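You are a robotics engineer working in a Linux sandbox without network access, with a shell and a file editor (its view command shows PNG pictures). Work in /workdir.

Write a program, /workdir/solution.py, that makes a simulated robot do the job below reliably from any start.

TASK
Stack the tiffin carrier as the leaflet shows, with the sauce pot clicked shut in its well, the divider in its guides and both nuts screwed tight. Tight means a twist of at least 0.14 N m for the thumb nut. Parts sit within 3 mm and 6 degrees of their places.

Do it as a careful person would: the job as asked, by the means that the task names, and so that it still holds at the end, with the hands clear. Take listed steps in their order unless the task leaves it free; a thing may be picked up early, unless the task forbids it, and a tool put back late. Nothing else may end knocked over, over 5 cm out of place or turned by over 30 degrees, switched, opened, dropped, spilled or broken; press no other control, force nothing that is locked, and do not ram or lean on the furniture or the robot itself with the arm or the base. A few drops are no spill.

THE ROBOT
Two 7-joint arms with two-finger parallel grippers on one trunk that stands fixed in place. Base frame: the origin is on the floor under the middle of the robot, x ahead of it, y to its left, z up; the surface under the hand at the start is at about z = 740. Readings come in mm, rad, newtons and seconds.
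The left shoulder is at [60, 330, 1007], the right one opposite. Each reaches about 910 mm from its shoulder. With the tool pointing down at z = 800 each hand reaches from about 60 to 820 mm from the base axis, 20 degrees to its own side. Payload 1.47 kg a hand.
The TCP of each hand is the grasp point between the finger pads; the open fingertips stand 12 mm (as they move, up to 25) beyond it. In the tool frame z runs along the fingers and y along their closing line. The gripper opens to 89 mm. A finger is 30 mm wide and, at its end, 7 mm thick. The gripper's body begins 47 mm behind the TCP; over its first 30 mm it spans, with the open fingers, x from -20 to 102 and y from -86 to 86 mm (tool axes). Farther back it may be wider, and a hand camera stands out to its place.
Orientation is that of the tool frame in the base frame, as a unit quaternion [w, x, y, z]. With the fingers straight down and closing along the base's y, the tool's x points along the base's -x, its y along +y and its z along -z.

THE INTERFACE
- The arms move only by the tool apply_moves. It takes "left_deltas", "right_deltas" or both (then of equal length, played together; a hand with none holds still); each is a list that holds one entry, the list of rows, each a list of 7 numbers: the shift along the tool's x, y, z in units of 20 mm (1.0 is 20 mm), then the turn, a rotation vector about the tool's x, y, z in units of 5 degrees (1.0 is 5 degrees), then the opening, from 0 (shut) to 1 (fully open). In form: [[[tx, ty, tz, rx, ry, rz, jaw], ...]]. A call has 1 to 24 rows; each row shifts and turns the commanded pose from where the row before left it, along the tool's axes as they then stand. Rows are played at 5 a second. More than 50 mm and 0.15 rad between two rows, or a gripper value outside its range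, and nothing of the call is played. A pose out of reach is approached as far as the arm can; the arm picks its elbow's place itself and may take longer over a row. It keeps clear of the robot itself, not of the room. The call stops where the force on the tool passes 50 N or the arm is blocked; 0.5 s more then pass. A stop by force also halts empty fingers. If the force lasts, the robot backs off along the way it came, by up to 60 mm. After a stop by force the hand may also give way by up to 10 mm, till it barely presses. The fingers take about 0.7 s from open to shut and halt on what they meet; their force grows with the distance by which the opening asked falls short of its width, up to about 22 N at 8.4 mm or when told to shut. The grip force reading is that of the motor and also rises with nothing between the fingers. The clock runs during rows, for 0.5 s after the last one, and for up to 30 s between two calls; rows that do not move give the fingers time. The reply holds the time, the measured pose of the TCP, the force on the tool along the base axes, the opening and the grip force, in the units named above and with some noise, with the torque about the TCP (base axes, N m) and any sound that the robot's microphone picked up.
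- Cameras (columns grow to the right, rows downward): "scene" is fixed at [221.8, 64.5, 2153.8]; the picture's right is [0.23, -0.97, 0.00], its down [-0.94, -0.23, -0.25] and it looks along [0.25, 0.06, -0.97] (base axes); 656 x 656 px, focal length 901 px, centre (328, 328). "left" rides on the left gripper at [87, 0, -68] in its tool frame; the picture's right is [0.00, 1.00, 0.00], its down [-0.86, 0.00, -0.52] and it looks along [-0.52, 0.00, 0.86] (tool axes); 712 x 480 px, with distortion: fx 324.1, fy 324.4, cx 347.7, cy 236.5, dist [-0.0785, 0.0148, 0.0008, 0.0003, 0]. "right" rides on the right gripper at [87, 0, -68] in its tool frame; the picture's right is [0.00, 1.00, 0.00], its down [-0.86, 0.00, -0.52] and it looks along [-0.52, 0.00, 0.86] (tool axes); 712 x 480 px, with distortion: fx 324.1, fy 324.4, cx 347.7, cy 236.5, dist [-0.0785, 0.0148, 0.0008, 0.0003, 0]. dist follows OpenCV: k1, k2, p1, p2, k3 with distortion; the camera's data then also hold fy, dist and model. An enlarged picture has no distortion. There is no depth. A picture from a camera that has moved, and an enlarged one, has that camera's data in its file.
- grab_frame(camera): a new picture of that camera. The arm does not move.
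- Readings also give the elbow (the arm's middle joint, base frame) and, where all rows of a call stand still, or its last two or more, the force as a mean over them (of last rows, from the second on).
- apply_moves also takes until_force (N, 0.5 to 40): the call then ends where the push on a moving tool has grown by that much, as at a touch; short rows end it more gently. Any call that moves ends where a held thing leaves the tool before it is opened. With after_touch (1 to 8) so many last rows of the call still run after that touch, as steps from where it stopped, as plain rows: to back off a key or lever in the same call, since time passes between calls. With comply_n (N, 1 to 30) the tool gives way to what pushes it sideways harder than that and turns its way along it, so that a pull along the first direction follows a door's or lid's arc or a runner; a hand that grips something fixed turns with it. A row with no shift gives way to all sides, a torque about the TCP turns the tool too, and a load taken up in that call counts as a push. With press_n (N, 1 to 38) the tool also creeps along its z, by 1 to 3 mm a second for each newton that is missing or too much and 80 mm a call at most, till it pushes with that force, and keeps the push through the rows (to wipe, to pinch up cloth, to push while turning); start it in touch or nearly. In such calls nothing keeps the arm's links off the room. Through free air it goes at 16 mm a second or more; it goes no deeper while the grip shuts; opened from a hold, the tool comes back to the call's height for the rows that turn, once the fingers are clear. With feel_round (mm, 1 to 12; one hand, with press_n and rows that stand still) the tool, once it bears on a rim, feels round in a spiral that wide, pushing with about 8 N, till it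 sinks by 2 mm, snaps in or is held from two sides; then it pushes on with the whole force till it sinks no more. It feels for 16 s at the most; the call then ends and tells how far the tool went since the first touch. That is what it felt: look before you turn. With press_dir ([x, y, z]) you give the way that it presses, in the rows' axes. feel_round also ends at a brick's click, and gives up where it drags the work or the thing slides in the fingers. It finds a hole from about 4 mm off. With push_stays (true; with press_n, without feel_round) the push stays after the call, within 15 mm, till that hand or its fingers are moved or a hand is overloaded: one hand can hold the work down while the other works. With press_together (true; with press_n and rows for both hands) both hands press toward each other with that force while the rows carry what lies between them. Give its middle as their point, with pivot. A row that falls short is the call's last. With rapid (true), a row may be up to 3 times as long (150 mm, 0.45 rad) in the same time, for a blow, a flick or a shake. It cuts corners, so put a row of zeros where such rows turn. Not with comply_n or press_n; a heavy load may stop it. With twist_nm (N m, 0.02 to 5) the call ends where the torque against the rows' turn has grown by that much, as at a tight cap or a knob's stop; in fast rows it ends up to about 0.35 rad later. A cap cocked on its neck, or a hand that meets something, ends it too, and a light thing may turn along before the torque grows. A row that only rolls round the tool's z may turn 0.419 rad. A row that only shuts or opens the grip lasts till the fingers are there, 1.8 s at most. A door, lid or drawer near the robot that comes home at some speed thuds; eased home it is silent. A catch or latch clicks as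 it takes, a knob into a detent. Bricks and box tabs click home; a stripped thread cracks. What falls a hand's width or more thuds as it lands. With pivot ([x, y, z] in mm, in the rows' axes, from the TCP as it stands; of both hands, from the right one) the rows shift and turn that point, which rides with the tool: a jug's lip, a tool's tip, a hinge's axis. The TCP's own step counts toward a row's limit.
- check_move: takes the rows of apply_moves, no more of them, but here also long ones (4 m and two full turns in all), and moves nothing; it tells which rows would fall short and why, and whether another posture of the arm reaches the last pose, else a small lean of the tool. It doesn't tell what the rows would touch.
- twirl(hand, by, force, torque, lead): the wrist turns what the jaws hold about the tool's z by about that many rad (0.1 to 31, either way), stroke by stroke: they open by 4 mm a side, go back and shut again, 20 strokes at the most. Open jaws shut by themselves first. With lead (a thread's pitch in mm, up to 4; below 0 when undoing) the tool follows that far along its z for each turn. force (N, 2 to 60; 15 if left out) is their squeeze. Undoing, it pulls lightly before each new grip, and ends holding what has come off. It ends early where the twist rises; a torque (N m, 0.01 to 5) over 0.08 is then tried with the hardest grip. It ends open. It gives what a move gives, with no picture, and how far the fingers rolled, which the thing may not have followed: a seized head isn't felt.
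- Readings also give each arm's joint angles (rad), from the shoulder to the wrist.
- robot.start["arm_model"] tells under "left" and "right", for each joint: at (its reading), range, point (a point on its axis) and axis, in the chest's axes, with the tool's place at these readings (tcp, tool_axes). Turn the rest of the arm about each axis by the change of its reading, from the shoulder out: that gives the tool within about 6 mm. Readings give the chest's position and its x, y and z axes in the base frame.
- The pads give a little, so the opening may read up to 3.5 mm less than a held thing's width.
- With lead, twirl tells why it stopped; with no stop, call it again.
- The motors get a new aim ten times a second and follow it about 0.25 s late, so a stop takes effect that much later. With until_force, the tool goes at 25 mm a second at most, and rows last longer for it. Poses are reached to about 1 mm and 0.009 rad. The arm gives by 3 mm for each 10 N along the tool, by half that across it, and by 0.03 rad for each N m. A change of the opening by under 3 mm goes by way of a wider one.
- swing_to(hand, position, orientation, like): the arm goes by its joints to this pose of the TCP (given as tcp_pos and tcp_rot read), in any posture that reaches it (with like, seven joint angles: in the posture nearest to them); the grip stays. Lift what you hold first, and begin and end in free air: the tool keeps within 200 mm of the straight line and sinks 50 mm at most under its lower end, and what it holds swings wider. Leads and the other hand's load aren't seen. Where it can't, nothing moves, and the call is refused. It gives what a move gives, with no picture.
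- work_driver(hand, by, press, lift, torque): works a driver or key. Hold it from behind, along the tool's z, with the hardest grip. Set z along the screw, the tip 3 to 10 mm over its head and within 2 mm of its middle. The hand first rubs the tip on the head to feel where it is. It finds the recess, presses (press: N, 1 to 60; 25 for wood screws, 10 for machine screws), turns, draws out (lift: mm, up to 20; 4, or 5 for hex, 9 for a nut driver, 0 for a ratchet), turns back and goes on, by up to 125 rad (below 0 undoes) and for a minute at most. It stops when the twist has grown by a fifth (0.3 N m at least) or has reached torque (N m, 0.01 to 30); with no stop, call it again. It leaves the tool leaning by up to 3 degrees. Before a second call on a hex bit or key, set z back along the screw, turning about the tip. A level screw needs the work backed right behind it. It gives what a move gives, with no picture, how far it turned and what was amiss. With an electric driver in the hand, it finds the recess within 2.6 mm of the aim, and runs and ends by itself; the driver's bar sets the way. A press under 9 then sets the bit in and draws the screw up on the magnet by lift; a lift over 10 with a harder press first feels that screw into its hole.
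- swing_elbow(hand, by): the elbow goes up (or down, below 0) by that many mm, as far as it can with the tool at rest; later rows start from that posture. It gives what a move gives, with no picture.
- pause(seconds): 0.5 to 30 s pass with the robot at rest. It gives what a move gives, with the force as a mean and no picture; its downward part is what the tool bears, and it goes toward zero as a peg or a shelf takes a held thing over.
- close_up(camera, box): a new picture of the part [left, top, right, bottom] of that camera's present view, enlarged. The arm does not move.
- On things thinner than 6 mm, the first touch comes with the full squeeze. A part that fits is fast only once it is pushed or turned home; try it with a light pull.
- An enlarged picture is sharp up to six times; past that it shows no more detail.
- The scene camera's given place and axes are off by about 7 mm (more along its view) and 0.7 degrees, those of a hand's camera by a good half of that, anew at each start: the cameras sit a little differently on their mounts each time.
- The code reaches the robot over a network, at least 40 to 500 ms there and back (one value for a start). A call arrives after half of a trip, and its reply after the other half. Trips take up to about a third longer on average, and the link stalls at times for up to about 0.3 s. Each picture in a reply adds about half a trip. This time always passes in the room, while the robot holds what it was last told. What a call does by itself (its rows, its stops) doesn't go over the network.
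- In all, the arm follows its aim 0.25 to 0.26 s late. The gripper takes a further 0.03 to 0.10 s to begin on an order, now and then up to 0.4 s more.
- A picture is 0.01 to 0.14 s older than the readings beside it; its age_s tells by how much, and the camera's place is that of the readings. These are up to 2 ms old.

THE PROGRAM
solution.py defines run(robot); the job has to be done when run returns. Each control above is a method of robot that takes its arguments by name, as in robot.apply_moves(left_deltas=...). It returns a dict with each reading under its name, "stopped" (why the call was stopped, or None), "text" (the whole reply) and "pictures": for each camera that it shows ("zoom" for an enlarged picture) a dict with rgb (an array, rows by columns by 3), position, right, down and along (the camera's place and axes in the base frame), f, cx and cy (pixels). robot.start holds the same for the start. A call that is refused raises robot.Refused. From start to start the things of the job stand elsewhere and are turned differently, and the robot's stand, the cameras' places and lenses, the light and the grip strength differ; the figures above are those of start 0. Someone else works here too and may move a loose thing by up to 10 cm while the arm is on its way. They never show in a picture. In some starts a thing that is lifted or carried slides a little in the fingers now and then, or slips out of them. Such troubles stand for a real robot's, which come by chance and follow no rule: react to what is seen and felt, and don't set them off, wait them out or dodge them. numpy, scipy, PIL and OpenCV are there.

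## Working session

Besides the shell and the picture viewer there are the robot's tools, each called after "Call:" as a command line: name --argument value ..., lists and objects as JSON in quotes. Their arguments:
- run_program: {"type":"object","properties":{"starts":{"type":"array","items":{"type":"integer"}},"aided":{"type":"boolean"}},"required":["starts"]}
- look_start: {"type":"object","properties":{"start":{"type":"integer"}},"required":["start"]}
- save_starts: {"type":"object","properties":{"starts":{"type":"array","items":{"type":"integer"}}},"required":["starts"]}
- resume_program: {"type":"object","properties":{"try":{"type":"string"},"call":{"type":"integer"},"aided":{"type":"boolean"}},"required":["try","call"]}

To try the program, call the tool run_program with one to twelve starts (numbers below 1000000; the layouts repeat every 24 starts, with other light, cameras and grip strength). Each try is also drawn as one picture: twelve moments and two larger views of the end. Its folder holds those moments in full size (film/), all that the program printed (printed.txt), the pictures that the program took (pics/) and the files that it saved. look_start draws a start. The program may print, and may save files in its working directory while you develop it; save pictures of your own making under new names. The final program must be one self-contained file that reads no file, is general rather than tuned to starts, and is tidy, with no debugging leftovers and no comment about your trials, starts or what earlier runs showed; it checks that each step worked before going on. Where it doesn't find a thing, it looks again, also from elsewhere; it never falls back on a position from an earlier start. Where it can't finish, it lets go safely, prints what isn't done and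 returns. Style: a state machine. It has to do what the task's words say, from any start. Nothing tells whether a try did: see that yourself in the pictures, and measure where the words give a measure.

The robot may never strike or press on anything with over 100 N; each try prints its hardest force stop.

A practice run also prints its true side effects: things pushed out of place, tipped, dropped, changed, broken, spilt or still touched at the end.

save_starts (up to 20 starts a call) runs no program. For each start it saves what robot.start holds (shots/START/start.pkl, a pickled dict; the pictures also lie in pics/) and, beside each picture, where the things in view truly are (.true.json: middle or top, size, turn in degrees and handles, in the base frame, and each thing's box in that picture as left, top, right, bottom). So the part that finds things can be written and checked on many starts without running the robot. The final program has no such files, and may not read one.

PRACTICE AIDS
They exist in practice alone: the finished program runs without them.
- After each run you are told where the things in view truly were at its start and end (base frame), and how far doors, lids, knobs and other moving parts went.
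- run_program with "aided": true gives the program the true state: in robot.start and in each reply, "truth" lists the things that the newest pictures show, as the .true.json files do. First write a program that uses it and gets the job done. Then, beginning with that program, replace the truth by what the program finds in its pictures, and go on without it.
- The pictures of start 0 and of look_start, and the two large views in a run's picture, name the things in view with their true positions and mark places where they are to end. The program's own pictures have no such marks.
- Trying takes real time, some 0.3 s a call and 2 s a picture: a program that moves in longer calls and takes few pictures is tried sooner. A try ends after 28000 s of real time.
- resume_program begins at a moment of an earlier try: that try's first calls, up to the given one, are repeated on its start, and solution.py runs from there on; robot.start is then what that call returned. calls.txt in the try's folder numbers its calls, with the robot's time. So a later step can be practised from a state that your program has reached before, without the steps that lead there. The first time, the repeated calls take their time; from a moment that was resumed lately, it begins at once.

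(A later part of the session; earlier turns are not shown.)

Call:
run_program --starts '[123,125,127,129,132,135,136,139,141,142,144,146]'

```text
start 123: the program ran to its end; ended at 1140 s after 754 calls; force stops 0; side effects: none; picture: runs/030_start123/film.png
truly, at the start (base frame, mm): tiffin frame middle [614.0, 142.0, 832.0], turned -103.0 degrees; green tiffin tin middle [599.0, 359.0, 762.0], turned -91.0 degrees; yellow tiffin tin middle [742.0, 349.0, 762.0], turned 84.0 degrees; pink tiffin tin middle [427.0, -111.0, 762.0], turned -70.0 degrees; divider middle [744.0, 185.0, 761.0], turned -76.0 degrees; sauce pot middle [481.0, 286.0, 752.0], turned -169.0 degrees; tiffin lid middle [677.0, -64.0, 752.0], turned -57.0 degrees; tiffin handle middle [846.0, -211.0, 761.0], turned 63.0 degrees; sauce pot stopper middle [427.0, 26.0, 747.0], turned 23.0 degrees; thumb nut middle [421.0, 229.0, 748.0], turned -63.0 degrees; thumb nut middle [407.0, 167.0, 748.0], turned 179.0 degrees; pink hood middle [560.0, -255.0, 763.0], turned -90.0 degrees; teal hood middle [645.0, -255.0, 763.0], turned -90.0 degrees; divider holder middle [744.0, 185.0, 748.0], turned -76.0 degrees; pink collar middle [560.0, -340.0, 749.0], turned -90.0 degrees; yellow hood middle [730.0, -255.0, 763.0], turned -90.0 degrees
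truly, at the end (base frame, mm): tiffin frame middle [612.0, 143.0, 832.0], turned -102.0 degrees; green tiffin tin middle [612.0, 143.0, 770.0], turned -102.0 degrees; yellow tiffin tin middle [611.0, 143.0, 811.0], turned 78.0 degrees; pink tiffin tin middle [611.0, 143.0, 852.0], turned -102.0 degrees; tiffin lid middle [677.0, -64.0, 752.0], turned -57.0 degrees; tiffin handle middle [846.0, -211.0, 761.0], turned 63.0 degrees; thumb nut middle [421.0, 229.0, 748.0], turned -63.0 degrees; thumb nut middle [407.0, 167.0, 748.0], turned 179.0 degrees; pink collar middle [560.0, -340.0, 749.0], turned -90.0 degrees
id is nowhere to be seen
find_part the lid is nowhere to be seen
find_part the lid is nowhere to be seen
find_part the lid is nowhere to be seen
find_part the lid is nowhere to be seen
find_part the lid is nowhere to be seen
Not done: the lid
Not done: the handle
Not done: the nut
Not done: the nut

start 125: the program ran to its end; ended at 914 s after 753 calls; force stops 0; side effects: none; picture: runs/030_start125/film.png
truly, at the start (base frame, mm): tiffin frame middle [630.0, 140.0, 832.0], turned -90.0 degrees; green tiffin tin middle [396.0, 334.0, 762.0], turned 125.0 degrees; yellow tiffin tin middle [705.0, 358.0, 762.0], turned -44.0 degrees; pink tiffin tin middle [545.0, -56.0, 762.0], turned 89.0 degrees; divider middle [790.0, 133.0, 761.0], turned -120.0 degrees; sauce pot middle [531.0, 205.0, 752.0], turned 24.0 degrees; tiffin lid middle [723.0, -59.0, 752.0], turned -11.0 degrees; tiffin handle middle [894.0, -119.0, 761.0], turned 82.0 degrees; sauce pot stopper middle [484.0, 90.0, 747.0], turned 130.0 degrees; thumb nut middle [722.0, 44.0, 748.0], turned -124.0 degrees; thumb nut middle [763.0, 224.0, 748.0],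 turned -172.0 degrees; pink hood middle [560.0, -255.0, 763.0], turned -90.0 degrees; teal hood middle [645.0, -255.0, 763.0], turned -90.0 degrees; pink collar middle [560.0, -340.0, 749.0], turned -90.0 degrees; yellow hood middle [730.0, -255.0, 763.0], turned -90.0 degrees; teal collar middle [645.0, -340.0, 749.0], turned -90.0 degrees
truly, at the end (base frame, mm): tiffin frame middle [631.0, 141.0, 832.0], turned -90.0 degrees; green tiffin tin middle [631.0, 141.0, 770.0], turned -90.0 degrees; yellow tiffin tin middle [632.0, 142.0, 811.0], turned -90.0 degrees; pink tiffin tin middle [632.0, 141.0, 852.0], turned 90.0 degrees; tiffin lid middle [723.0, -59.0, 752.0], turned -11.0 degrees; tiffin handle middle [894.0, -119.0, 761.0], turned 82.0 degrees; thumb nut middle [722.0, 44.0, 748.0], turned -124.0 degrees; thumb nut middle [763.0, 224.0, 748.0], turned -172.0 degrees; pink baby bottle middle [560.0, -425.0, 796.0], turned -90.0 degrees; pink collar middle [560.0, -340.0, 749.0], turned -90.0 degrees
id is nowhere to be seen
find_part the lid is nowhere to be seen
find_part the lid is nowhere to be seen
find_part the lid is nowhere to be seen
find_part the lid is nowhere to be seen
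find_part the lid is nowhere to be seen
Not done: the lid
Not done: the handle
Not done: the nut
Not done: the nut

start 127: the program ran to its end; ended at 1021 s after 793 calls; force stops 0; side effects: none; picture: runs/030_start127/film.png
truly, at the start (base frame, mm): tiffin frame middle [622.0, 235.0, 832.0], turned 89.0 degrees; green tiffin tin middle [507.0, 461.0, 762.0], turned 177.0 degrees; yellow tiffin tin middle [763.0, 450.0, 762.0], turned 73.0 degrees; pink tiffin tin middle [445.0, -53.0, 762.0], turned -8.0 degrees; divider middle [726.0, 251.0, 761.0], turned -98.0 degrees; sauce pot middle [489.0, 248.0, 752.0], turned 78.0 degrees; tiffin lid middle [646.0, 5.0, 752.0], turned 62.0 degrees; tiffin handle middle [802.0, -147.0, 761.0], turned 5.0 degrees; sauce pot stopper middle [750.0, 128.0, 747.0], turned 46.0 degrees; thumb nut middle [392.0, 229.0, 748.0], turned -106.0 degrees; thumb nut middle [426.0, 141.0, 748.0], turned -170.0 degrees; pink hood middle [560.0, -205.0, 763.0], turned -90.0 degrees; teal hood middle [645.0, -205.0, 763.0], turned -90.0 degrees; pink collar middle [560.0, -290.0, 749.0], turned -90.0 degrees; pink baby bottle middle [560.0, -375.0, 796.0], turned -90.0 degrees
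truly, at the end (base frame, mm): tiffin frame middle [622.0, 235.0, 832.0], turned 89.0 degrees; green tiffin tin middle [622.0, 235.0, 770.0], turned -91.0 degrees; yellow tiffin tin middle [620.0, 234.0, 811.0], turned 89.0 degrees; pink tiffin tin middle [621.0, 236.0, 852.0], turned 89.0 degrees; tiffin lid middle [646.0, 5.0, 752.0], turned 62.0 degrees; tiffin handle middle [802.0, -147.0, 761.0], turned 5.0 degrees; thumb nut middle [392.0, 229.0, 748.0], turned -106.0 degrees; thumb nut middle [426.0, 141.0, 748.0], turned -170.0 degrees; pink baby bottle middle [560.0, -375.0, 796.0], turned -90.0 degrees
id is nowhere to be seen
find_part the lid is nowhere to be seen
find_part the lid is nowhere to be seen
find_part the lid is nowhere to be seen
find_part the lid is nowhere to be seen
find_part the lid is nowhere to be seen
Not done: the lid
Not done: the handle
Not done: the nut
Not done: the nut

start 129: the program ran to its end; ended at 946 s after 777 calls; force stops 0; side effects: none; picture: runs/030_start129/film.png
truly, at the start (base frame, mm): tiffin frame middle [576.0, 162.0, 832.0], turned 78.0 degrees; green tiffin tin middle [588.0, 355.0, 762.0], turned -95.0 degrees; yellow tiffin tin middle [759.0, 419.0, 762.0], turned -1.0 degrees; pink tiffin tin middle [519.0, -59.0, 762.0], turned 30.0 degrees; divider middle [762.0, 206.0, 761.0], turned -100.0 degrees; sauce pot middle [470.0, 389.0, 752.0], turned -57.0 degrees; tiffin lid middle [746.0, -54.0, 752.0], turned -94.0 degrees; tiffin handle middle [859.0, -190.0, 761.0], turned -19.0 degrees; sauce pot stopper middle [626.0, -188.0, 747.0], turned -66.0 degrees; thumb nut middle [454.0, 185.0, 748.0], turned 74.0 degrees; thumb nut middle [698.0, 271.0, 748.0], turned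 -40.0 degrees; pink hood middle [560.0, -255.0, 763.0], turned -90.0 degrees
truly, at the end (base frame, mm): tiffin frame middle [576.0, 162.0, 832.0], turned 78.0 degrees; green tiffin tin middle [576.0, 161.0, 770.0], turned -102.0 degrees; yellow tiffin tin middle [574.0, 162.0, 811.0], turned 78.0 degrees; pink tiffin tin middle [575.0, 162.0, 852.0], turned 78.0 degrees; tiffin lid middle [746.0, -54.0, 752.0], turned -94.0 degrees; tiffin handle middle [859.0, -190.0, 761.0], turned -19.0 degrees; thumb nut middle [454.0, 185.0, 748.0], turned 74.0 degrees; thumb nut middle [698.0, 271.0, 748.0], turned -40.0 degrees; pink collar middle [560.0, -340.0, 749.0], turned -90.0 degrees
id is nowhere to be seen
find_part the lid is nowhere to be seen
find_part the lid is nowhere to be seen
find_part the lid is nowhere to be seen
find_part the lid is nowhere to be seen
find_part the lid is nowhere to be seen
Not done: the lid
Not done: the handle
Not done: the nut
Not done: the nut

start 132: the program ran to its end; ended at 862 s after 727 calls; force stops 0; side effects: none; picture: runs/030_start132/film.png
truly, at the start (base frame, mm): tiffin frame middle [618.0, 122.0, 832.0], turned -78.0 degrees; green tiffin tin middle [433.0, 347.0, 762.0], turned -78.0 degrees; yellow tiffin tin middle [741.0, 377.0, 762.0], turned 75.0 degrees; pink tiffin tin middle [569.0, -74.0, 762.0], turned -86.0 degrees; divider middle [797.0, 128.0, 761.0], turned -107.0 degrees; sauce pot middle [614.0, 427.0, 752.0], turned 24.0 degrees; tiffin lid middle [713.0, -52.0, 752.0], turned -79.0 degrees; tiffin handle middle [877.0, -172.0, 761.0], turned -38.0 degrees; sauce pot stopper middle [480.0, 101.0, 747.0], turned 35.0 degrees; thumb nut middle [419.0, 110.0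, 748.0], turned -68.0 degrees; thumb nut middle [501.0, 213.0, 748.0], turned -68.0 degrees; pink hood middle [560.0, -255.0, 763.0], turned -90.0 degrees; teal hood middle [645.0, -255.0, 763.0], turned -90.0 degrees; yellow hood middle [730.0, -255.0, 763.0], turned -90.0 degrees; pink collar middle [560.0, -340.0, 749.0], turned -90.0 degrees; teal collar middle [645.0, -340.0, 749.0], turned -90.0 degrees
truly, at the end (base frame, mm): tiffin frame middle [618.0, 121.0, 832.0], turned -78.0 degrees; green tiffin tin middle [619.0, 121.0, 770.0], turned -79.0 degrees; yellow tiffin tin middle [617.0, 122.0, 811.0], turned -78.0 degrees; pink tiffin tin middle [619.0, 121.0, 852.0], turned -78.0 degrees; tiffin lid middle [713.0, -52.0, 752.0], turned -79.0 degrees; tiffin handle middle [877.0, -172.0, 761.0], turned -38.0 degrees; thumb nut middle [419.0, 110.0, 748.0], turned -68.0 degrees; thumb nut middle [501.0, 213.0, 748.0], turned -68.0 degrees; pink collar middle [560.0, -340.0, 749.0], turned -90.0 degrees
id is nowhere to be seen
find_part the lid is nowhere to be seen
find_part the lid is nowhere to be seen
find_part the lid is nowhere to be seen
find_part the lid is nowhere to be seen
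find_part the lid is nowhere to be seen
Not done: the lid
Not done: the handle
Not done: the nut
Not done: the nut

start 135: the program ran to its end; ended at 1012 s after 726 calls; force stops 0; side effects: none; picture: runs/030_start135/film.png
truly, at the start (base frame, mm): tiffin frame middle [628.0, 162.0, 832.0], turned -91.0 degrees; green tiffin tin middle [570.0, 350.0, 762.0], turned -90.0 degrees; yellow tiffin tin middle [758.0, 357.0, 762.0], turned -94.0 degrees; pink tiffin tin middle [434.0, 2.0, 762.0], turned 145.0 degrees; divider middle [784.0, 159.0, 761.0], turned -77.0 degrees; sauce pot middle [436.0, 287.0, 752.0], turned -167.0 degrees; tiffin lid middle [681.0, -16.0, 752.0], turned -12.0 degrees; tiffin handle middle [722.0, -176.0, 761.0], turned -16.0 degrees; sauce pot stopper middle [437.0, 210.0, 747.0], turned 147.0 degrees; thumb nut middle [517.0, 217.0, 748.0], turned -74.0 degrees; thumb nut middle [656.0, 283.0, 748.0], turned -173.0 degrees; pink hood middle [560.0, -255.0, 763.0], turned -90.0 degrees; teal hood middle [645.0, -255.0, 763.0], turned -90.0 degrees
truly, at the end (base frame, mm): tiffin frame middle [628.0, 162.0, 832.0], turned -91.0 degrees; green tiffin tin middle [629.0, 161.0, 770.0], turned -91.0 degrees; yellow tiffin tin middle [629.0, 161.0, 811.0], turned -91.0 degrees; pink tiffin tin middle [629.0, 161.0, 852.0], turned 89.0 degrees; tiffin lid middle [681.0, -16.0, 752.0], turned -12.0 degrees; tiffin handle middle [722.0, -176.0, 761.0], turned -16.0 degrees; thumb nut middle [517.0, 217.0, 748.0], turned -74.0 degrees; thumb nut middle [656.0, 283.0, 748.0], turned -173.0 degrees; pink baby bottle middle [560.0, -425.0, 796.0], turned -90.0 degrees; pink collar middle [560.0, -340.0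, 749.0], turned -90.0 degrees
id is nowhere to be seen
find_part the lid is nowhere to be seen
find_part the lid is nowhere to be seen
find_part the lid is nowhere to be seen
find_part the lid is nowhere to be seen
find_part the lid is nowhere to be seen
Not done: the lid
Not done: the handle
Not done: the nut
Not done: the nut

start 136: the program ran to its end; ended at 1082 s after 730 calls; force stops 0; side effects: none; picture: runs/030_start136/film.png
truly, at the start (base frame, mm): tiffin frame middle [644.0, 143.0, 832.0], turned -98.0 degrees; green tiffin tin middle [552.0, 363.0, 762.0], turned 79.0 degrees; yellow tiffin tin middle [741.0, 335.0, 762.0], turned -8.0 degrees; pink tiffin tin middle [451.0, -65.0, 762.0], turned -34.0 degrees; divider middle [772.0, 64.0, 761.0], turned -85.0 degrees; sauce pot middle [435.0, 313.0, 752.0], turned -40.0 degrees; tiffin lid middle [682.0, -71.0, 752.0], turned -8.0 degrees; tiffin handle middle [763.0, -164.0, 761.0], turned 2.0 degrees; sauce pot stopper middle [460.0, 94.0, 747.0], turned -53.0 degrees; thumb nut middle [528.0, 120.0, 748.0], turned 67.0 degrees; thumb nut middle [512.0, 211.0, 748.0], turned 112.0 degrees; pink hood middle [560.0, -255.0, 763.0], turned -90.0 degrees; teal hood middle [645.0, -255.0, 763.0], turned -90.0 degrees; pink collar middle [560.0, -340.0, 749.0], turned -90.0 degrees
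truly, at the end (base frame, mm): tiffin frame middle [645.0, 142.0, 832.0], turned -97.0 degrees; green tiffin tin middle [646.0, 142.0, 770.0], turned -97.0 degrees; yellow tiffin tin middle [645.0, 141.0, 811.0], turned 83.0 degrees; pink tiffin tin middle [645.0, 141.0, 852.0], turned -96.0 degrees; tiffin lid middle [682.0, -71.0, 752.0], turned -8.0 degrees; tiffin handle middle [763.0, -164.0, 761.0], turned 2.0 degrees; thumb nut middle [528.0, 120.0, 748.0], turned 67.0 degrees; thumb nut middle [512.0, 211.0, 748.0], turned 112.0 degrees; pink baby bottle middle [560.0, -425.0, 796.0], turned -90.0 degrees; pink collar middle [560.0, -340.0, 749.0], turned -90.0 degrees
id is nowhere to be seen
find_part the lid is nowhere to be seen
find_part the lid is nowhere to be seen
find_part the lid is nowhere to be seen
find_part the lid is nowhere to be seen
find_part the lid is nowhere to be seen
Not done: the lid
Not done: the handle
Not done: the nut
Not done: the nut

start 139: the program ran to its end; ended at 1004 s after 723 calls; force stops 0; side effects: none; picture: runs/030_start139/film.png
truly, at the start (base frame, mm): tiffin frame middle [613.0, 256.0, 832.0], turned -88.0 degrees; green tiffin tin middle [403.0, 377.0, 762.0], turned -136.0 degrees; yellow tiffin tin middle [746.0, 465.0, 762.0], turned -8.0 degrees; pink tiffin tin middle [571.0, 37.0, 762.0], turned -83.0 degrees; divider middle [755.0, 249.0, 761.0], turned -114.0 degrees; sauce pot middle [406.0, 220.0, 752.0], turned 159.0 degrees; tiffin lid middle [729.0, 55.0, 752.0], turned 86.0 degrees; tiffin handle middle [785.0, -64.0, 761.0], turned 8.0 degrees; sauce pot stopper middle [584.0, 417.0, 747.0], turned -175.0 degrees; thumb nut middle [751.0, 331.0, 748.0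], turned 62.0 degrees; thumb nut middle [512.0, 241.0, 748.0], turned -142.0 degrees; pink hood middle [560.0, -155.0, 763.0], turned -90.0 degrees; teal hood middle [645.0, -155.0, 763.0], turned -90.0 degrees; pink collar middle [560.0, -240.0, 749.0], turned -90.0 degrees; yellow hood middle [730.0, -155.0, 763.0], turned -90.0 degrees; teal collar middle [645.0, -240.0, 749.0], turned -90.0 degrees
truly, at the end (base frame, mm): tiffin frame middle [612.0, 256.0, 832.0], turned -88.0 degrees; green tiffin tin middle [611.0, 255.0, 770.0], turned -88.0 degrees; yellow tiffin tin middle [611.0, 256.0, 811.0], turned 92.0 degrees; pink tiffin tin middle [613.0, 256.0, 852.0], turned 93.0 degrees; tiffin lid middle [729.0, 55.0, 752.0], turned 86.0 degrees; tiffin handle middle [785.0, -64.0, 761.0], turned 8.0 degrees; thumb nut middle [751.0, 331.0, 748.0], turned 62.0 degrees; thumb nut middle [512.0, 241.0, 748.0], turned -142.0 degrees; pink baby bottle middle [560.0, -325.0, 796.0], turned -90.0 degrees; blue powder pot middle [560.0, -630.0, 761.0], turned -90.0 degrees
id is nowhere to be seen
find_part the lid is nowhere to be seen
find_part the lid is nowhere to be seen
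find_part the lid is nowhere to be seen
find_part the lid is nowhere to be seen
find_part the lid is nowhere to be seen
Not done: the lid
Not done: the handle
Not done: the nut
Not done: the nut

start 141: the program ran to its end; ended at 1241 s after 950 calls; force stops 0; side effects: none; picture: runs/030_start141/film.png
truly, at the start (base frame, mm): tiffin frame middle [584.0, 133.0, 832.0], turned -89.0 degrees; green tiffin tin middle [563.0, 383.0, 762.0], turned -5.0 degrees; yellow tiffin tin middle [755.0, 371.0, 762.0], turned 83.0 degrees; pink tiffin tin middle [593.0, -68.0, 762.0], turned -99.0 degrees; divider middle [748.0, 111.0, 761.0], turned -114.0 degrees; sauce pot middle [480.0, 241.0, 752.0], turned -87.0 degrees; tiffin lid middle [751.0, -49.0, 752.0], turned 104.0 degrees; tiffin handle middle [730.0, -193.0, 761.0], turned -175.0 degrees; sauce pot stopper middle [369.0, 32.0, 747.0], turned -78.0 degrees; thumb nut middle [488.0, 118.0, 748.0], turned -131.0 degrees; thumb nut middle [720.0, 208.0, 748.0], turned -156.0 degrees; pink hood middle [560.0, -255.0, 763.0], turned -90.0 degrees
truly, at the end (base frame, mm): tiffin frame middle [579.0, 131.0, 832.0], turned -89.0 degrees; green tiffin tin middle [579.0, 132.0, 770.0], turned 91.0 degrees; yellow tiffin tin middle [579.0, 130.0, 811.0], turned -89.0 degrees; pink tiffin tin middle [579.0, 132.0, 852.0], turned -89.0 degrees; tiffin lid middle [578.0, 131.0, 883.0], turned 118.0 degrees; tiffin handle middle [580.0, 131.0, 916.0], turned 91.0 degrees; thumb nut middle [579.0, 200.0, 908.0], turned -73.0 degrees; thumb nut middle [580.0, 62.0, 908.0], turned -155.0 degrees; pink baby bottle middle [560.0, -425.0, 796.0], turned -90.0 degrees; pink collar middle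 [560.0, -340.0, 749.0], turned -90.0 degrees

start 142: the program ran to its end; ended at 1295 s after 930 calls; force stops 0; side effects: none; picture: runs/030_start142/film.png
truly, at the start (base frame, mm): tiffin frame middle [593.0, 159.0, 832.0], turned -89.0 degrees; green tiffin tin middle [537.0, 366.0, 762.0], turned 25.0 degrees; yellow tiffin tin middle [722.0, 378.0, 762.0], turned -88.0 degrees; pink tiffin tin middle [422.0, -118.0, 762.0], turned -166.0 degrees; divider middle [729.0, 235.0, 761.0], turned -110.0 degrees; sauce pot middle [411.0, 111.0, 752.0], turned 132.0 degrees; tiffin lid middle [636.0, -54.0, 752.0], turned 87.0 degrees; tiffin handle middle [636.0, -169.0, 761.0], turned -3.0 degrees; sauce pot stopper middle [490.0, 188.0, 747.0], turned -101.0 degrees; thumb nut middle [518.0, 40.0, 748.0], turned -10.0 degrees; thumb nut middle [691.0, 134.0, 748.0], turned -51.0 degrees; pink hood middle [560.0, -255.0, 763.0], turned -90.0 degrees; teal hood middle [645.0, -255.0, 763.0], turned -90.0 degrees; pink collar middle [560.0, -340.0, 749.0], turned -90.0 degrees; yellow hood middle [730.0, -255.0, 763.0], turned -90.0 degrees; divider holder middle [729.0, 235.0, 748.0], turned -110.0 degrees
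truly, at the end (base frame, mm): tiffin frame middle [590.0, 161.0, 832.0], turned -91.0 degrees; green tiffin tin middle [590.0, 161.0, 770.0], turned 89.0 degrees; yellow tiffin tin middle [589.0, 161.0, 811.0], turned -91.0 degrees; pink tiffin tin middle [589.0, 160.0, 852.0], turned -91.0 degrees; tiffin lid middle [590.0, 161.0, 883.0], turned 101.0 degrees; tiffin handle middle [591.0, 160.0, 916.0], turned -91.0 degrees; thumb nut middle [589.0, 92.0, 908.0], turned -28.0 degrees; thumb nut middle [591.0, 230.0, 908.0], turned -51.0 degrees; pink baby bottle middle [560.0, -425.0, 796.0], turned -90.0 degrees; pink collar middle [560.0, -340.0, 749.0], turned -90.0 degrees
!! slid stopper ALIGN [ 0.2 -0.   5.2] [-0.1 -0.8 -0. ]
align the left arm was stopped: stopped (left hand): the held thing left the tool; the commanded pose is now the measured one

start 144: the program ran to its end; ended at 1111 s after 749 calls; force stops 0; side effects: none; picture: runs/030_start144/film.png
truly, at the start (base frame, mm): tiffin frame middle [605.0, 175.0, 832.0], turned -86.0 degrees; green tiffin tin middle [427.0, 404.0, 762.0], turned -100.0 degrees; yellow tiffin tin middle [774.0, 335.0, 762.0], turned -87.0 degrees; pink tiffin tin middle [546.0, -111.0, 762.0], turned -106.0 degrees; divider middle [715.0, 97.0, 761.0], turned -91.0 degrees; sauce pot middle [785.0, 88.0, 752.0], turned -12.0 degrees; tiffin lid middle [715.0, -46.0, 752.0], turned -97.0 degrees; tiffin handle middle [766.0, -170.0, 761.0], turned 16.0 degrees; sauce pot stopper middle [471.0, 110.0, 747.0], turned 154.0 degrees; thumb nut middle [534.0, 293.0, 748.0], turned -172.0 degrees; thumb nut middle [596.0, 349.0, 748.0], turned -76.0 degrees; pink hood middle [560.0,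 -255.0, 763.0], turned -90.0 degrees; teal hood middle [645.0, -255.0, 763.0], turned -90.0 degrees; divider holder middle [715.0, 97.0, 748.0], turned -91.0 degrees; pink collar middle [560.0, -340.0, 749.0], turned -90.0 degrees; yellow hood middle [730.0, -255.0, 763.0], turned -90.0 degrees
truly, at the end (base frame, mm): tiffin frame middle [605.0, 176.0, 832.0], turned -85.0 degrees; green tiffin tin middle [604.0, 175.0, 770.0], turned -85.0 degrees; yellow tiffin tin middle [604.0, 177.0, 811.0], turned -85.0 degrees; pink tiffin tin middle [605.0, 176.0, 852.0], turned -84.0 degrees; tiffin lid middle [715.0, -46.0, 752.0], turned -97.0 degrees; tiffin handle middle [766.0, -170.0, 761.0], turned 16.0 degrees; thumb nut middle [534.0, 293.0, 748.0], turned -172.0 degrees; thumb nut middle [596.0, 349.0, 748.0], turned -76.0 degrees; pink baby bottle middle [560.0, -425.0, 796.0], turned -90.0 degrees; pink collar middle [560.0, -340.0, 749.0], turned -90.0 degrees
id is nowhere to be seen
find_part the lid is nowhere to be seen
find_part the lid is nowhere to be seen
find_part the lid is nowhere to be seen
find_part the lid is nowhere to be seen
find_part the lid is nowhere to be seen
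Not done: the lid
Not done: the handle
Not done: the nut
Not done: the nut

start 146: the program ran to its end; ended at 800 s after 642 calls; force stops 0; side effects: none; picture: runs/030_start146/film.png
truly, at the start (base frame, mm): tiffin frame middle [613.0, 161.0, 832.0], turned -72.0 degrees; green tiffin tin middle [528.0, 369.0, 762.0], turned -70.0 degrees; yellow tiffin tin middle [756.0, 397.0, 762.0], turned -177.0 degrees; pink tiffin tin middle [377.0, -21.0, 762.0], turned -74.0 degrees; divider middle [761.0, 140.0, 761.0], turned -66.0 degrees; sauce pot middle [745.0, 232.0, 752.0], turned -141.0 degrees; tiffin lid middle [622.0, -44.0, 752.0], turned -99.0 degrees; tiffin handle middle [836.0, -162.0, 761.0], turned -179.0 degrees; sauce pot stopper middle [426.0, 127.0, 747.0], turned 91.0 degrees; thumb nut middle [830.0, 21.0, 748.0], turned 138.0 degrees; thumb nut middle [444.0, 217.0, 748.0], turned -17.0 degrees; pink hood middle [560.0, -255.0, 763.0], turned -90.0 degrees; teal hood middle [645.0, -255.0, 763.0], turned -90.0 degrees; pink collar middle [560.0, -340.0, 749.0], turned -90.0 degrees
truly, at the end (base frame, mm): tiffin frame middle [612.0, 162.0, 832.0], turned -72.0 degrees; green tiffin tin middle [612.0, 162.0, 770.0], turned 108.0 degrees; yellow tiffin tin middle [613.0, 163.0, 811.0], turned -72.0 degrees; pink tiffin tin middle [613.0, 161.0, 852.0], turned -72.0 degrees; tiffin lid middle [622.0, -44.0, 752.0], turned -99.0 degrees; tiffin handle middle [836.0, -162.0, 761.0], turned -179.0 degrees; thumb nut middle [830.0, 21.0, 748.0], turned 138.0 degrees; thumb nut middle [444.0, 217.0, 748.0], turned -17.0 degrees; pink baby bottle middle [560.0, -425.0, 796.0], turned -90.0 degrees; pink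 collar middle [560.0, -340.0, 749.0], turned -90.0 degrees
id is nowhere to be seen
find_part the lid is nowhere to be seen
find_part the lid is nowhere to be seen
find_part the lid is nowhere to be seen
find_part the lid is nowhere to be seen
find_part the lid is nowhere to be seen
Not done: the lid
Not done: the handle
Not done: the nut
Not done: the nut
```

```bash
cd /workdir && diff src_v8 src | head -400
```

```text
diff src_v8/a_base.py src/a_base.py
20c20
< DEG = np.pi / 180
---
> DEG, QUARTER = np.pi / 180, np.pi / 2
diff src_v8/b_parts.py src/b_parts.py
10c10
< THREAD_RUN = 6.7
---
> BOSS_RADIUS, THREAD_RUN = 6.5, 6.7
57a58,61
> def from_the_side(eye):
>     return eye[2] < 0.6 * np.hypot(eye[0], eye[1])
> 
> 
99a104,107
>     if from_the_side(eye):
>         near = np.add(facing(eye, 12.5), (0.3, -0.3))
>         return [*(arc(radius, z, 'any', 12, near) for radius, z in ((12.5, 17), (12.5, 7), (BOSS_RADIUS, 0))),
>                 *flanks(eye, 12.5, 8, 16, 'gold', 8), *flanks(eye, BOSS_RADIUS, 0.5, 4, 'gold', 6)]
115a124,133
> def handle_side_edges(eye):
>     edges = []
>     for side, z in ((-1, 0), (1, BAR_TOP)):
>         y = 4 if side * (eye[2] - 35) < 8 else -4
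>         edges += [segment([-79, 12, z], [79, 12, z], Z_AXIS * side, 'any', 24),
>                   segment([side * 35.5, 9, 7], [side * 35.5, 9, 41], X_AXIS * side, 'any', 14),
>                   brow(eye, np.array([0, y, 35 + side * 3]), 5, X_AXIS, 26, Z_AXIS * side, 'wood')]
>     return edges
> 
> 
116a135,136
>     if from_the_side(eye):
>         return handle_side_edges(eye)
122,123c142,143
<         z = 39 if side * eye[1] < 9 else 31
<         edges.append(brow(eye, np.array([0, side * 5, z]), 4, X_AXIS, 26, Y_AXIS * side, 'wood'))
---
>         z = 38 if side * eye[1] < 9 else 32
>         edges.append(brow(eye, np.array([0, side * 4, z]), 5, X_AXIS, 26, Y_AXIS * side, 'wood'))
155c175,178
<     """How to take a part: its width there, the fingertips' height, and spots as (x, y, heading)."""
---
>     """How to take a part: its width there, the fingertips' height, and spots as (x, y, heading).
> 
>     If the part has `tipped` about its x by some angle, these are given in the axes that it had before.
>     """
159c182
<     margin: float = 9.0
---
>     tipped: float = 0.0
162a186
>         untip = pose(rotation=turn(-X_AXIS * self.tipped))
165,167c189,191
<             ahead = min(9, 25 * np.sin(lean)) * np.cos(lean)
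<             tips = [x + ahead * np.cos(heading), y + ahead * np.sin(heading), self.tips + 15 * np.sin(lean)]
<             yield pose(tips - rotation[:, 2] * tip_reach(self.width), rotation)
---
>             ahead = np.clip(25 * np.sin(lean), -9, 9) * np.cos(lean)
>             tips = [x + ahead * np.cos(heading), y + ahead * np.sin(heading), self.tips + 15 * abs(np.sin(lean))]
>             yield untip @ pose(tips - rotation[:, 2] * tip_reach(self.width), rotation)
172c196
<              for side in (-np.pi / 2, np.pi / 2)]
---
>              for side in (-QUARTER, QUARTER)]
180,181c204,205
< def across(width, tips, heading=0.0):
<     return Grip(width, tips, ((0, 0, heading), (0, 0, heading + np.pi)))
---
> def across(width, tips, heading=0.0, y=0.0, tipped=0.0):
>     return Grip(width, tips, ((0, y, heading), (0, y, heading + np.pi)), tipped)
220c244
<               (across(18, 24), across(71, 18, np.pi / 2)))
---
>               (across(18, 24), across(71, 18, QUARTER)))
225a250,283
> class Tipped:
>     """How a part lies that has tipped over.
> 
>     It is turned about its x by `angle`; its origin is `height` over the table and `aside` from the middle of
>     its coloured body. With the grip `righting` it can be stood up; with `grips` it stays lying.
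>     """
>     angle: float
>     height: float
>     aside: float
>     righting: Grip
>     grips: tuple
> 
>     def at(self, point, yaw):
>         """The part's pose when its coloured body lies at this point."""
>         lying = pose((0, self.aside, self.height), turn(X_AXIS * self.angle))
>         return level_pose([*point[:2], TABLE_Z], yaw) @ lying
> 
> 
> NUT_RIGHTING = Grip(25, -11, ((0, -23.1, -QUARTER),), QUARTER)
> TIPPED = {
>     HANDLE: [Tipped(94.3 * DEG, 12.2, 35.0, Grip(71, -7, ((0, -31.6, -QUARTER),), QUARTER),
>                     (across(71, -6, QUARTER, -32, QUARTER), across(43, -5, 0, -21.5, QUARTER)))],
>     NUT: [Tipped(QUARTER, 12.5, 8.5, NUT_RIGHTING,
>                  (across(25, -10, QUARTER, -12, QUARTER), across(17, -10, 0, -8.5, QUARTER))),
>           Tipped(49 * DEG, 5.0, 8.5, NUT_RIGHTING, (across(25, -2.5, QUARTER, -9, 49 * DEG),))],
> }
> 
> 
> def tipped_as(kind, place):
>     """How a part at this pose has tipped over; None if it stands."""
>     return next((way for way in TIPPED.get(kind, ()) if abs(tilt_of(place) - way.angle) < 10 * DEG), None)
> 
> 
> @dataclass(frozen=True)
257c315
<     Step(DIVIDER, YELLOW_TIN, PLATE_TOP + TIN_PITCH + TIN_FLOOR, 29, yaw=np.pi / 2, leeway=12.0),
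---
>     Step(DIVIDER, YELLOW_TIN, PLATE_TOP + TIN_PITCH + TIN_FLOOR, 29, yaw=QUARTER, leeway=12.0),
diff src_v8/c_vision.py src/c_vision.py
8,9c8,9
<     'gold': (-79, 12, 0.55, 9), 'red': (-10, 15, 0.5, 9), 'pink': (4, 20, 0.27, 0.66),
<     'green': (-146, 20, 0.27, 9), 'blue': (134, 22, 0.42, 9), 'navy': (128, 28, 0.16, 0.42),
---
>     'gold': (-79, 12, 0.55, 9), 'red': (-10, 15, 0.5, 9), 'pink': (2, 22, 0.25, 0.66),
>     'green': (-134, 32, 0.2, 9), 'blue': (134, 22, 0.42, 9), 'navy': (128, 28, 0.16, 0.42),
175,176c175,176
< def tin_colour(view, place, least=0.15):
<     """Which tin this is, by the colour of its outside; None if less than that share of it shows."""
---
> def tin_colour(view, place):
>     """Which tin this is, by the colour of its outside; None if too little of that shows."""
178c178
<     wall = moved(place, np.vstack([ring(TIN_OUTSIDE, z, 30, first, last) for z in (10, 20, 30)]))
---
>     wall = moved(place, np.vstack([ring(TIN_OUTSIDE, z, 30, first, last) for z in (18, 26, 34)]))
180c180
<     return TINS[shares.argmax()] if shares.max() > least else None
---
>     return TINS[shares.argmax()] if shares.max() > 0.2 else None
215c215
<     NUT: (12, (20, 42), (19, 33), 0.6), LID: (15, (27, 58), (24, 42), 0.5),
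---
>     NUT: (12, (20, 42), (15, 33), 0.55), LID: (15, (27, 58), (24, 42), 0.5),
236,238d235
<     if kind is HANDLE:
<         bar = [[side * x, y, BAR_TOP] for side in (-1, 1) for x in (50, 55, 60) for y in (-5, 0, 5)]
<         return view.share(moved(place, bar), 'cream') > 0.3
385a383,390
> 
> 
> def fit_tipped(view, kind):
>     """Fits of a part that has tipped over to the patches of its colour in the view."""
>     loose = freedom(np.eye(3), (4, 4, 0), (0, 0, 0.27 if kind.round else 0.08))
>     for middle, yaw, *_ in Plan(view, TABLE_Z + 12, 0.5).blobs(kind.colour):
>         for tipped, extra in itertools.product(TIPPED[kind], range(0, 360, 30 if kind.round else 180)):
>             yield fit([view], kind.edges, tipped.at(middle, yaw + extra * DEG), loose, origin=middle)
diff src_v8/e_arm.py src/e_arm.py
156d155
<         self.swivels = (30 * DEG, 50 * DEG, 70 * DEG) if side == 'left' else (0.0, -20 * DEG)
262,264c261,267
<         """Joint angles for a pose that keep the arm off the wall, or None."""
<         for swivel in self.swivels:
<             joints = self.linkage.solve(tool, swivel)
---
>         """Joint angles for a pose that keep the arm off the wall, or None.
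> 
>         Near the shoulder the elbow drifts outward as the hand goes down, so there the left one starts farther in.
>         """
>         span = np.linalg.norm((tool[:3, 3] - self.linkage.shoulder)[:2])
>         for swivel in (np.interp(span, (400, 540), (50, 30)), 50, 70) if self.side == 'left' else (0, -20):
>             joints = self.linkage.solve(tool, swivel * DEG)
366c369,370
<         return self.posture(column[-1]) is not None and self.room.clearance(column, self.balls) > gap
---
>         return (all(self.posture(stage) is not None for stage in column[:0:-2])
>                 and self.room.clearance(column, self.balls) > gap)
diff src_v8/f_plan.py src/f_plan.py
5c5,9
< RIGHT_ARM_LIMIT = 80.0
---
> # How far to the left the right hand takes parts, and how far it carries them.
> RIGHT_ARM_REACH, RIGHT_ARM_RANGE = 160.0, 80.0
> LEANS = (0, 10, -10, 20, 30, 40, 50)
> RIGHTING_LEAN = -26
> PICK_SPARE = 18.0
23c27
<         return min(self.grip.width + 2 * self.grip.margin, FULL_OPENING)
---
>         return min(self.grip.width + PICK_SPARE, FULL_OPENING)
39c43
<         return min(arm.arm_gap([arm.posture(stage) for stage in (tool, column[0], column[-1])]),
---
>         return min(arm.arm_gap([arm.posture(stage) for stage in (tool, *column[:-1:3], column[-1])]),
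70a75
>     A part that has tipped over is taken so that it can be stood up, or else laid better first.
71a77,78
>     arms = (left, right) if place[1, 3] < RIGHT_ARM_REACH else (left,)
>     tipped = tipped_as(kind, place)
73a81,83
>     elif tipped:
>         tries = [(arm, [tipped.righting], RIGHTING_LEAN, 0, True) for arm in arms]
>         tries += [(arm, tipped.grips, lean, 0, True) for lean in LEANS for arm in arms]
76,77c86
<         arms = (left, right) if place[1, 3] < RIGHT_ARM_LIMIT else (left,)
<         tries += [(arm, kind.grips, lean, 0, True) for lean in range(0, 55, 10) for arm in arms]
---
>         tries += [(arm, kind.grips, lean, 0, True) for lean in LEANS for arm in arms]
85,87c94,96
< def free_place(pick, assembler, kind, place):
<     """A spot near `place` where this pick can set the part down and the assembling arm can take it."""
<     leftmost = 420 if pick.arm is assembler else RIGHT_ARM_LIMIT
---
> def free_place(pick, assembler, kind, place, failed):
>     """A spot near `place` where this pick can set the part down and the assembling arm can take it, or None."""
>     leftmost = 420 if pick.arm is assembler else RIGHT_ARM_RANGE
93,95c102,109
<     for index in np.argsort(-merit)[:min(60, np.isfinite(merit).sum())]:
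<         for swerve in (0, 25, -25, 50, -50, 90, -90):
<             target = level_pose(points[index], yaw_of(place) + swerve * DEG)
---
>     lay, grips, lean = level_pose, kind.grips[:1], 0.0
>     tipped = tipped_as(kind, place)
>     if tipped and pick.grip in tipped.grips:
>         lay, grips, lean = tipped.at, [tipped.righting], RIGHTING_LEAN * DEG
>     for index in np.argsort(-merit)[:min(120, np.isfinite(merit).sum())]:
>         for swerve in sorted(range(-180, 180, 30), key=abs):
>             target = lay(points[index], yaw_of(place) + swerve * DEG)
>             tool = target @ pick.on_part
97c111,112
<                     and best_pick(assembler, target, kind.grips[:1])):
---
>                     and pick.arm.can_be_at(raised(tool, 60), -np.inf) and best_pick(assembler, target, grips, lean)
>                     and not any(alike(tool, other, 50, 20 * DEG) for other in failed)):
diff src_v8/g_job.py src/g_job.py
44c44
<         self.failed_picks = []
---
>         self.failed = []
46c46
<         self.troubles = 0
---
>         self.troubles = self.set_downs = 0
66,67c66,67
<         if self.state is State.PICK:
<             self.failed_picks.append(self.place @ self.pick.on_part)
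---
>         if self.state in (State.PICK, State.SET_DOWN):
>             self.failed.append((self.place if self.state is State.PICK else self.spot) @ self.pick.on_part)
75c75
<         self.troubles, self.failed_picks = 0, []
---
>         self.troubles, self.set_downs, self.failed = 0, 0, []
90,91c90,91
<     def measure(self, kind, guess, slack, edges=None, screens=()):
<         """The exact pose of a part that stands level near `guess`, or None if it isn't there."""
---
>     def measure(self, kind, guess, slack, edges=None, screens=(), any_way=False):
>         """The exact pose of a part near `guess`, or None if it isn't there; with `any_way` it may have tipped over."""
95a96
>         rough = place
97c98,105
<             agreement = max(agreement, fit_roughly(view, kind, place, slack)[1])
---
>             rough, rough_agreement = fit_roughly(view, kind, place, slack)
>             agreement = max(agreement, rough_agreement)
>         # From above, a tin has much the outline of the bare frame.
>         if kind is FRAME and not self.stacked and clarity(view, lambda eye: post_edges(eye, 70), rough) < 0.75:
>             return None
>         if any_way and kind in TIPPED and agreement < 0.85:
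>             fits = [(place, agreement), *fit_tipped(view, kind)]
>             place, agreement = max(fits, key=lambda entry: entry[1] * clarity(view, kind.edges, entry[0]))
109c117
<             kind = tin_colour(view, tin, 0.3)
---
>             kind = tin_colour(view, tin)
124c132
<                 place = self.measure(kind, rough, 10, edges)
---
>                 place = self.measure(kind, rough, 10, edges, any_way=True)
241a250,255
>     def choose_spot(self):
>         """Choose where the part is to be set down; returns whether there is such a spot."""
>         kind = self.step.kind
>         self.spot = self.place if kind is DIVIDER else free_place(self.pick, self.left, kind, self.place, self.failed)
>         return self.spot is not None
> 
251c265
<         self.let_go(2 * self.pick.grip.margin)
---
>         self.let_go(PICK_SPARE)
324c338
<         for self.pick in picks(self.left, self.right, kind, self.place, self.failed_picks):
---
>         for self.pick in picks(self.left, self.right, kind, self.place, self.failed):
327,328c341
<             self.spot = free_place(self.pick, self.left, kind, self.place)
<             if self.spot is not None:
---
>             if self.choose_spot():
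330,332c343,344
<                 self.spot = free_place(self.pick, self.left, kind, self.place)
<             if self.spot is not None:
<                 return State.PICK
---
>                 if self.choose_spot():
>                     return State.PICK
352c364
<         arm.glide(shifted(arm.aim, 25 * (place @ pick.tip)[:3, 2]), step=8)
---
>         arm.glide(shifted(arm.aim, 25 * (place @ pick.tip @ inverse(place))[:3, 2]), step=8)
357c369,370
<         return State.FIND_PART
---
>         self.set_downs += 1
>         return State.FIND_PART if self.set_downs < TRIES_PER_STEP else State.GIVE_UP
500,501c513
<         self.spot = self.place if load.kind is DIVIDER else free_place(self.pick, self.left, load.kind, self.place)
<         if self.spot is None:
---
>         if not self.choose_spot():
```

```bash
cd /workdir && ls runs | grep '^030' && for d in runs/030_start*; do echo $d; grep -i 'lid' $d/out.txt | head -8 | cut -c1-170; done
```

```text
030_start123
030_start125
030_start127
030_start129
030_start132
030_start135
030_start136
030_start139
030_start141
030_start142
030_start144
030_start146
runs/030_start123
 SPOT #6 lid: 
 SPOT #9 lid: 
 SPOT #12 lid: 
!! slid stopper ALIGN [ 0.5 -0.1  0.1] [-0.2 -0.  -0. ]
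 SPOT #418 lid: 
 SPOT #423 lid: 
 SPOT #428 lid: 
 SPOT #433 lid: 
runs/030_start125
 SPOT #8 lid: 
 SPOT #11 lid: 
 SPOT #14 lid: 
 SPOT #411 lid: 
 SPOT #416 lid: 
 SPOT #421 lid: 
 SPOT #426 lid: 
 SPOT #433 lid: 
runs/030_start127
 SPOT #7 lid: 
 SPOT #10 lid: 
 SPOT #13 lid: 
!! slid green tin ENTER [ 0.8 -0.2  4.8] [-0.3 -0.6 -0.7]
!! slid green tin SEAT [ 0.1  0.4 -0.5] [ 0.3 -0.   0. ]
 SPOT #445 lid: 
 SPOT #450 lid: 
 SPOT #455 lid: 
runs/030_start129
 SPOT #7 lid: 
 SPOT #10 lid: 
 SPOT #13 lid: 
 SPOT #435 lid: 
 SPOT #440 lid: 
 SPOT #445 lid: 
 SPOT #450 lid: 
 SPOT #457 lid: 
runs/030_start132
 SPOT #8 lid: 
 SPOT #11 lid: 
 SPOT #14 lid: 
 SPOT #382 lid: 
 SPOT #387 lid: 
 SPOT #392 lid: 
 SPOT #397 lid: 
 SPOT #404 lid: 
runs/030_start135
 SPOT #7 lid: 
 SPOT #10 lid: 
 SPOT #13 lid: 
!! slid green tin ENTER [-0.1  0.1 -0. ] [ 0.5  0.1 -0.1]
 SPOT #383 lid: 
 SPOT #388 lid: 
 SPOT #393 lid: 
 SPOT #398 lid: 
runs/030_start136
 SPOT #8 lid: 
 SPOT #11 lid: 
 SPOT #14 lid: 
!! slid green tin ALIGN [ 1.1 -0.2  7.3] [-0.5  0.5 -0.8]
!! slid green tin ENTER [ 0.1 -0.   3.7] [-0.4 -0.1 -0.1]
!! slid pink tin SEAT [ 1.2 -0.   3.3] [-0.2  0.1 -0.9]
 SPOT #388 lid: 
 SPOT #393 lid: 
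runs/030_start139
 SPOT #7 lid: 
 SPOT #10 lid: 
 SPOT #13 lid: 
!! slid green tin ENTER [ 1.6 -0.2  5.7] [-0.5 -0.6 -1.2]
!! slid pink tin ALIGN [2.1 0.2 6.5] [ 0.8 -0.8  1.4]
!! slid pink tin ENTER [-0.2  0.1  2.9] [ 0.8  0.2 -0.2]
 SPOT #381 lid: 
 SPOT #386 lid: 
runs/030_start141
 SPOT #7 lid: 
 SPOT #10 lid: 
 SPOT #13 lid: 
 SPOT #408 lid: [753. -58.]
 FIT fit_level lid_edges #414 at [750.81 -48.34 740.  ] yaw 90.0 tilt 0.0 moved [-2.19  9.91  0.  ] [0. 0. 0.] agree 1.00
 FIT fit_level lid_edges #427 at [750.86 -48.61 740.  ] yaw 90.0 tilt 0.0 moved [ 0.05 -0.27  0.  ] [0. 0. 0.] agree 0.92
 FIT fit_level lid_edges #432 at [751.76 -49.13 740.  ] yaw 90.0 tilt 0.0 moved [ 0.9  -0.52  0.  ] [0. 0. 0.] agree 0.82
 FIT read_hold lid_edges #432 at [751.78 -49.11 740.08] yaw 90.0 tilt 0.2 moved [0.02 0.01 0.08] [ 0.15  0.16 -0.01] agree 0.82
runs/030_start142
 SPOT #7 lid: 
 SPOT #10 lid: 
 SPOT #13 lid: 
!! slid stopper ALIGN [ 0.2 -0.   5.2] [-0.1 -0.8 -0. ]
 SPOT #386 lid: 
 SPOT #391 lid: 
 SPOT #396 lid: 
 SPOT #401 lid: 
runs/030_start144
 SPOT #9 lid: 
 SPOT #12 lid: 
 SPOT #15 lid: 
 SPOT #407 lid: 
 SPOT #412 lid: 
 SPOT #417 lid: 
 SPOT #422 lid: 
 SPOT #429 lid: 
runs/030_start146
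 SPOT #7 lid: 
 SPOT #10 lid: 
 SPOT #13 lid: 
!! slid yellow tin SEAT [-1.   0.  -0.4] [0.2 2.  0.5]
 SPOT #418 lid: 
 SPOT #421 lid: 
 SPOT #424 lid: 
 SPOT #427 lid: 
```

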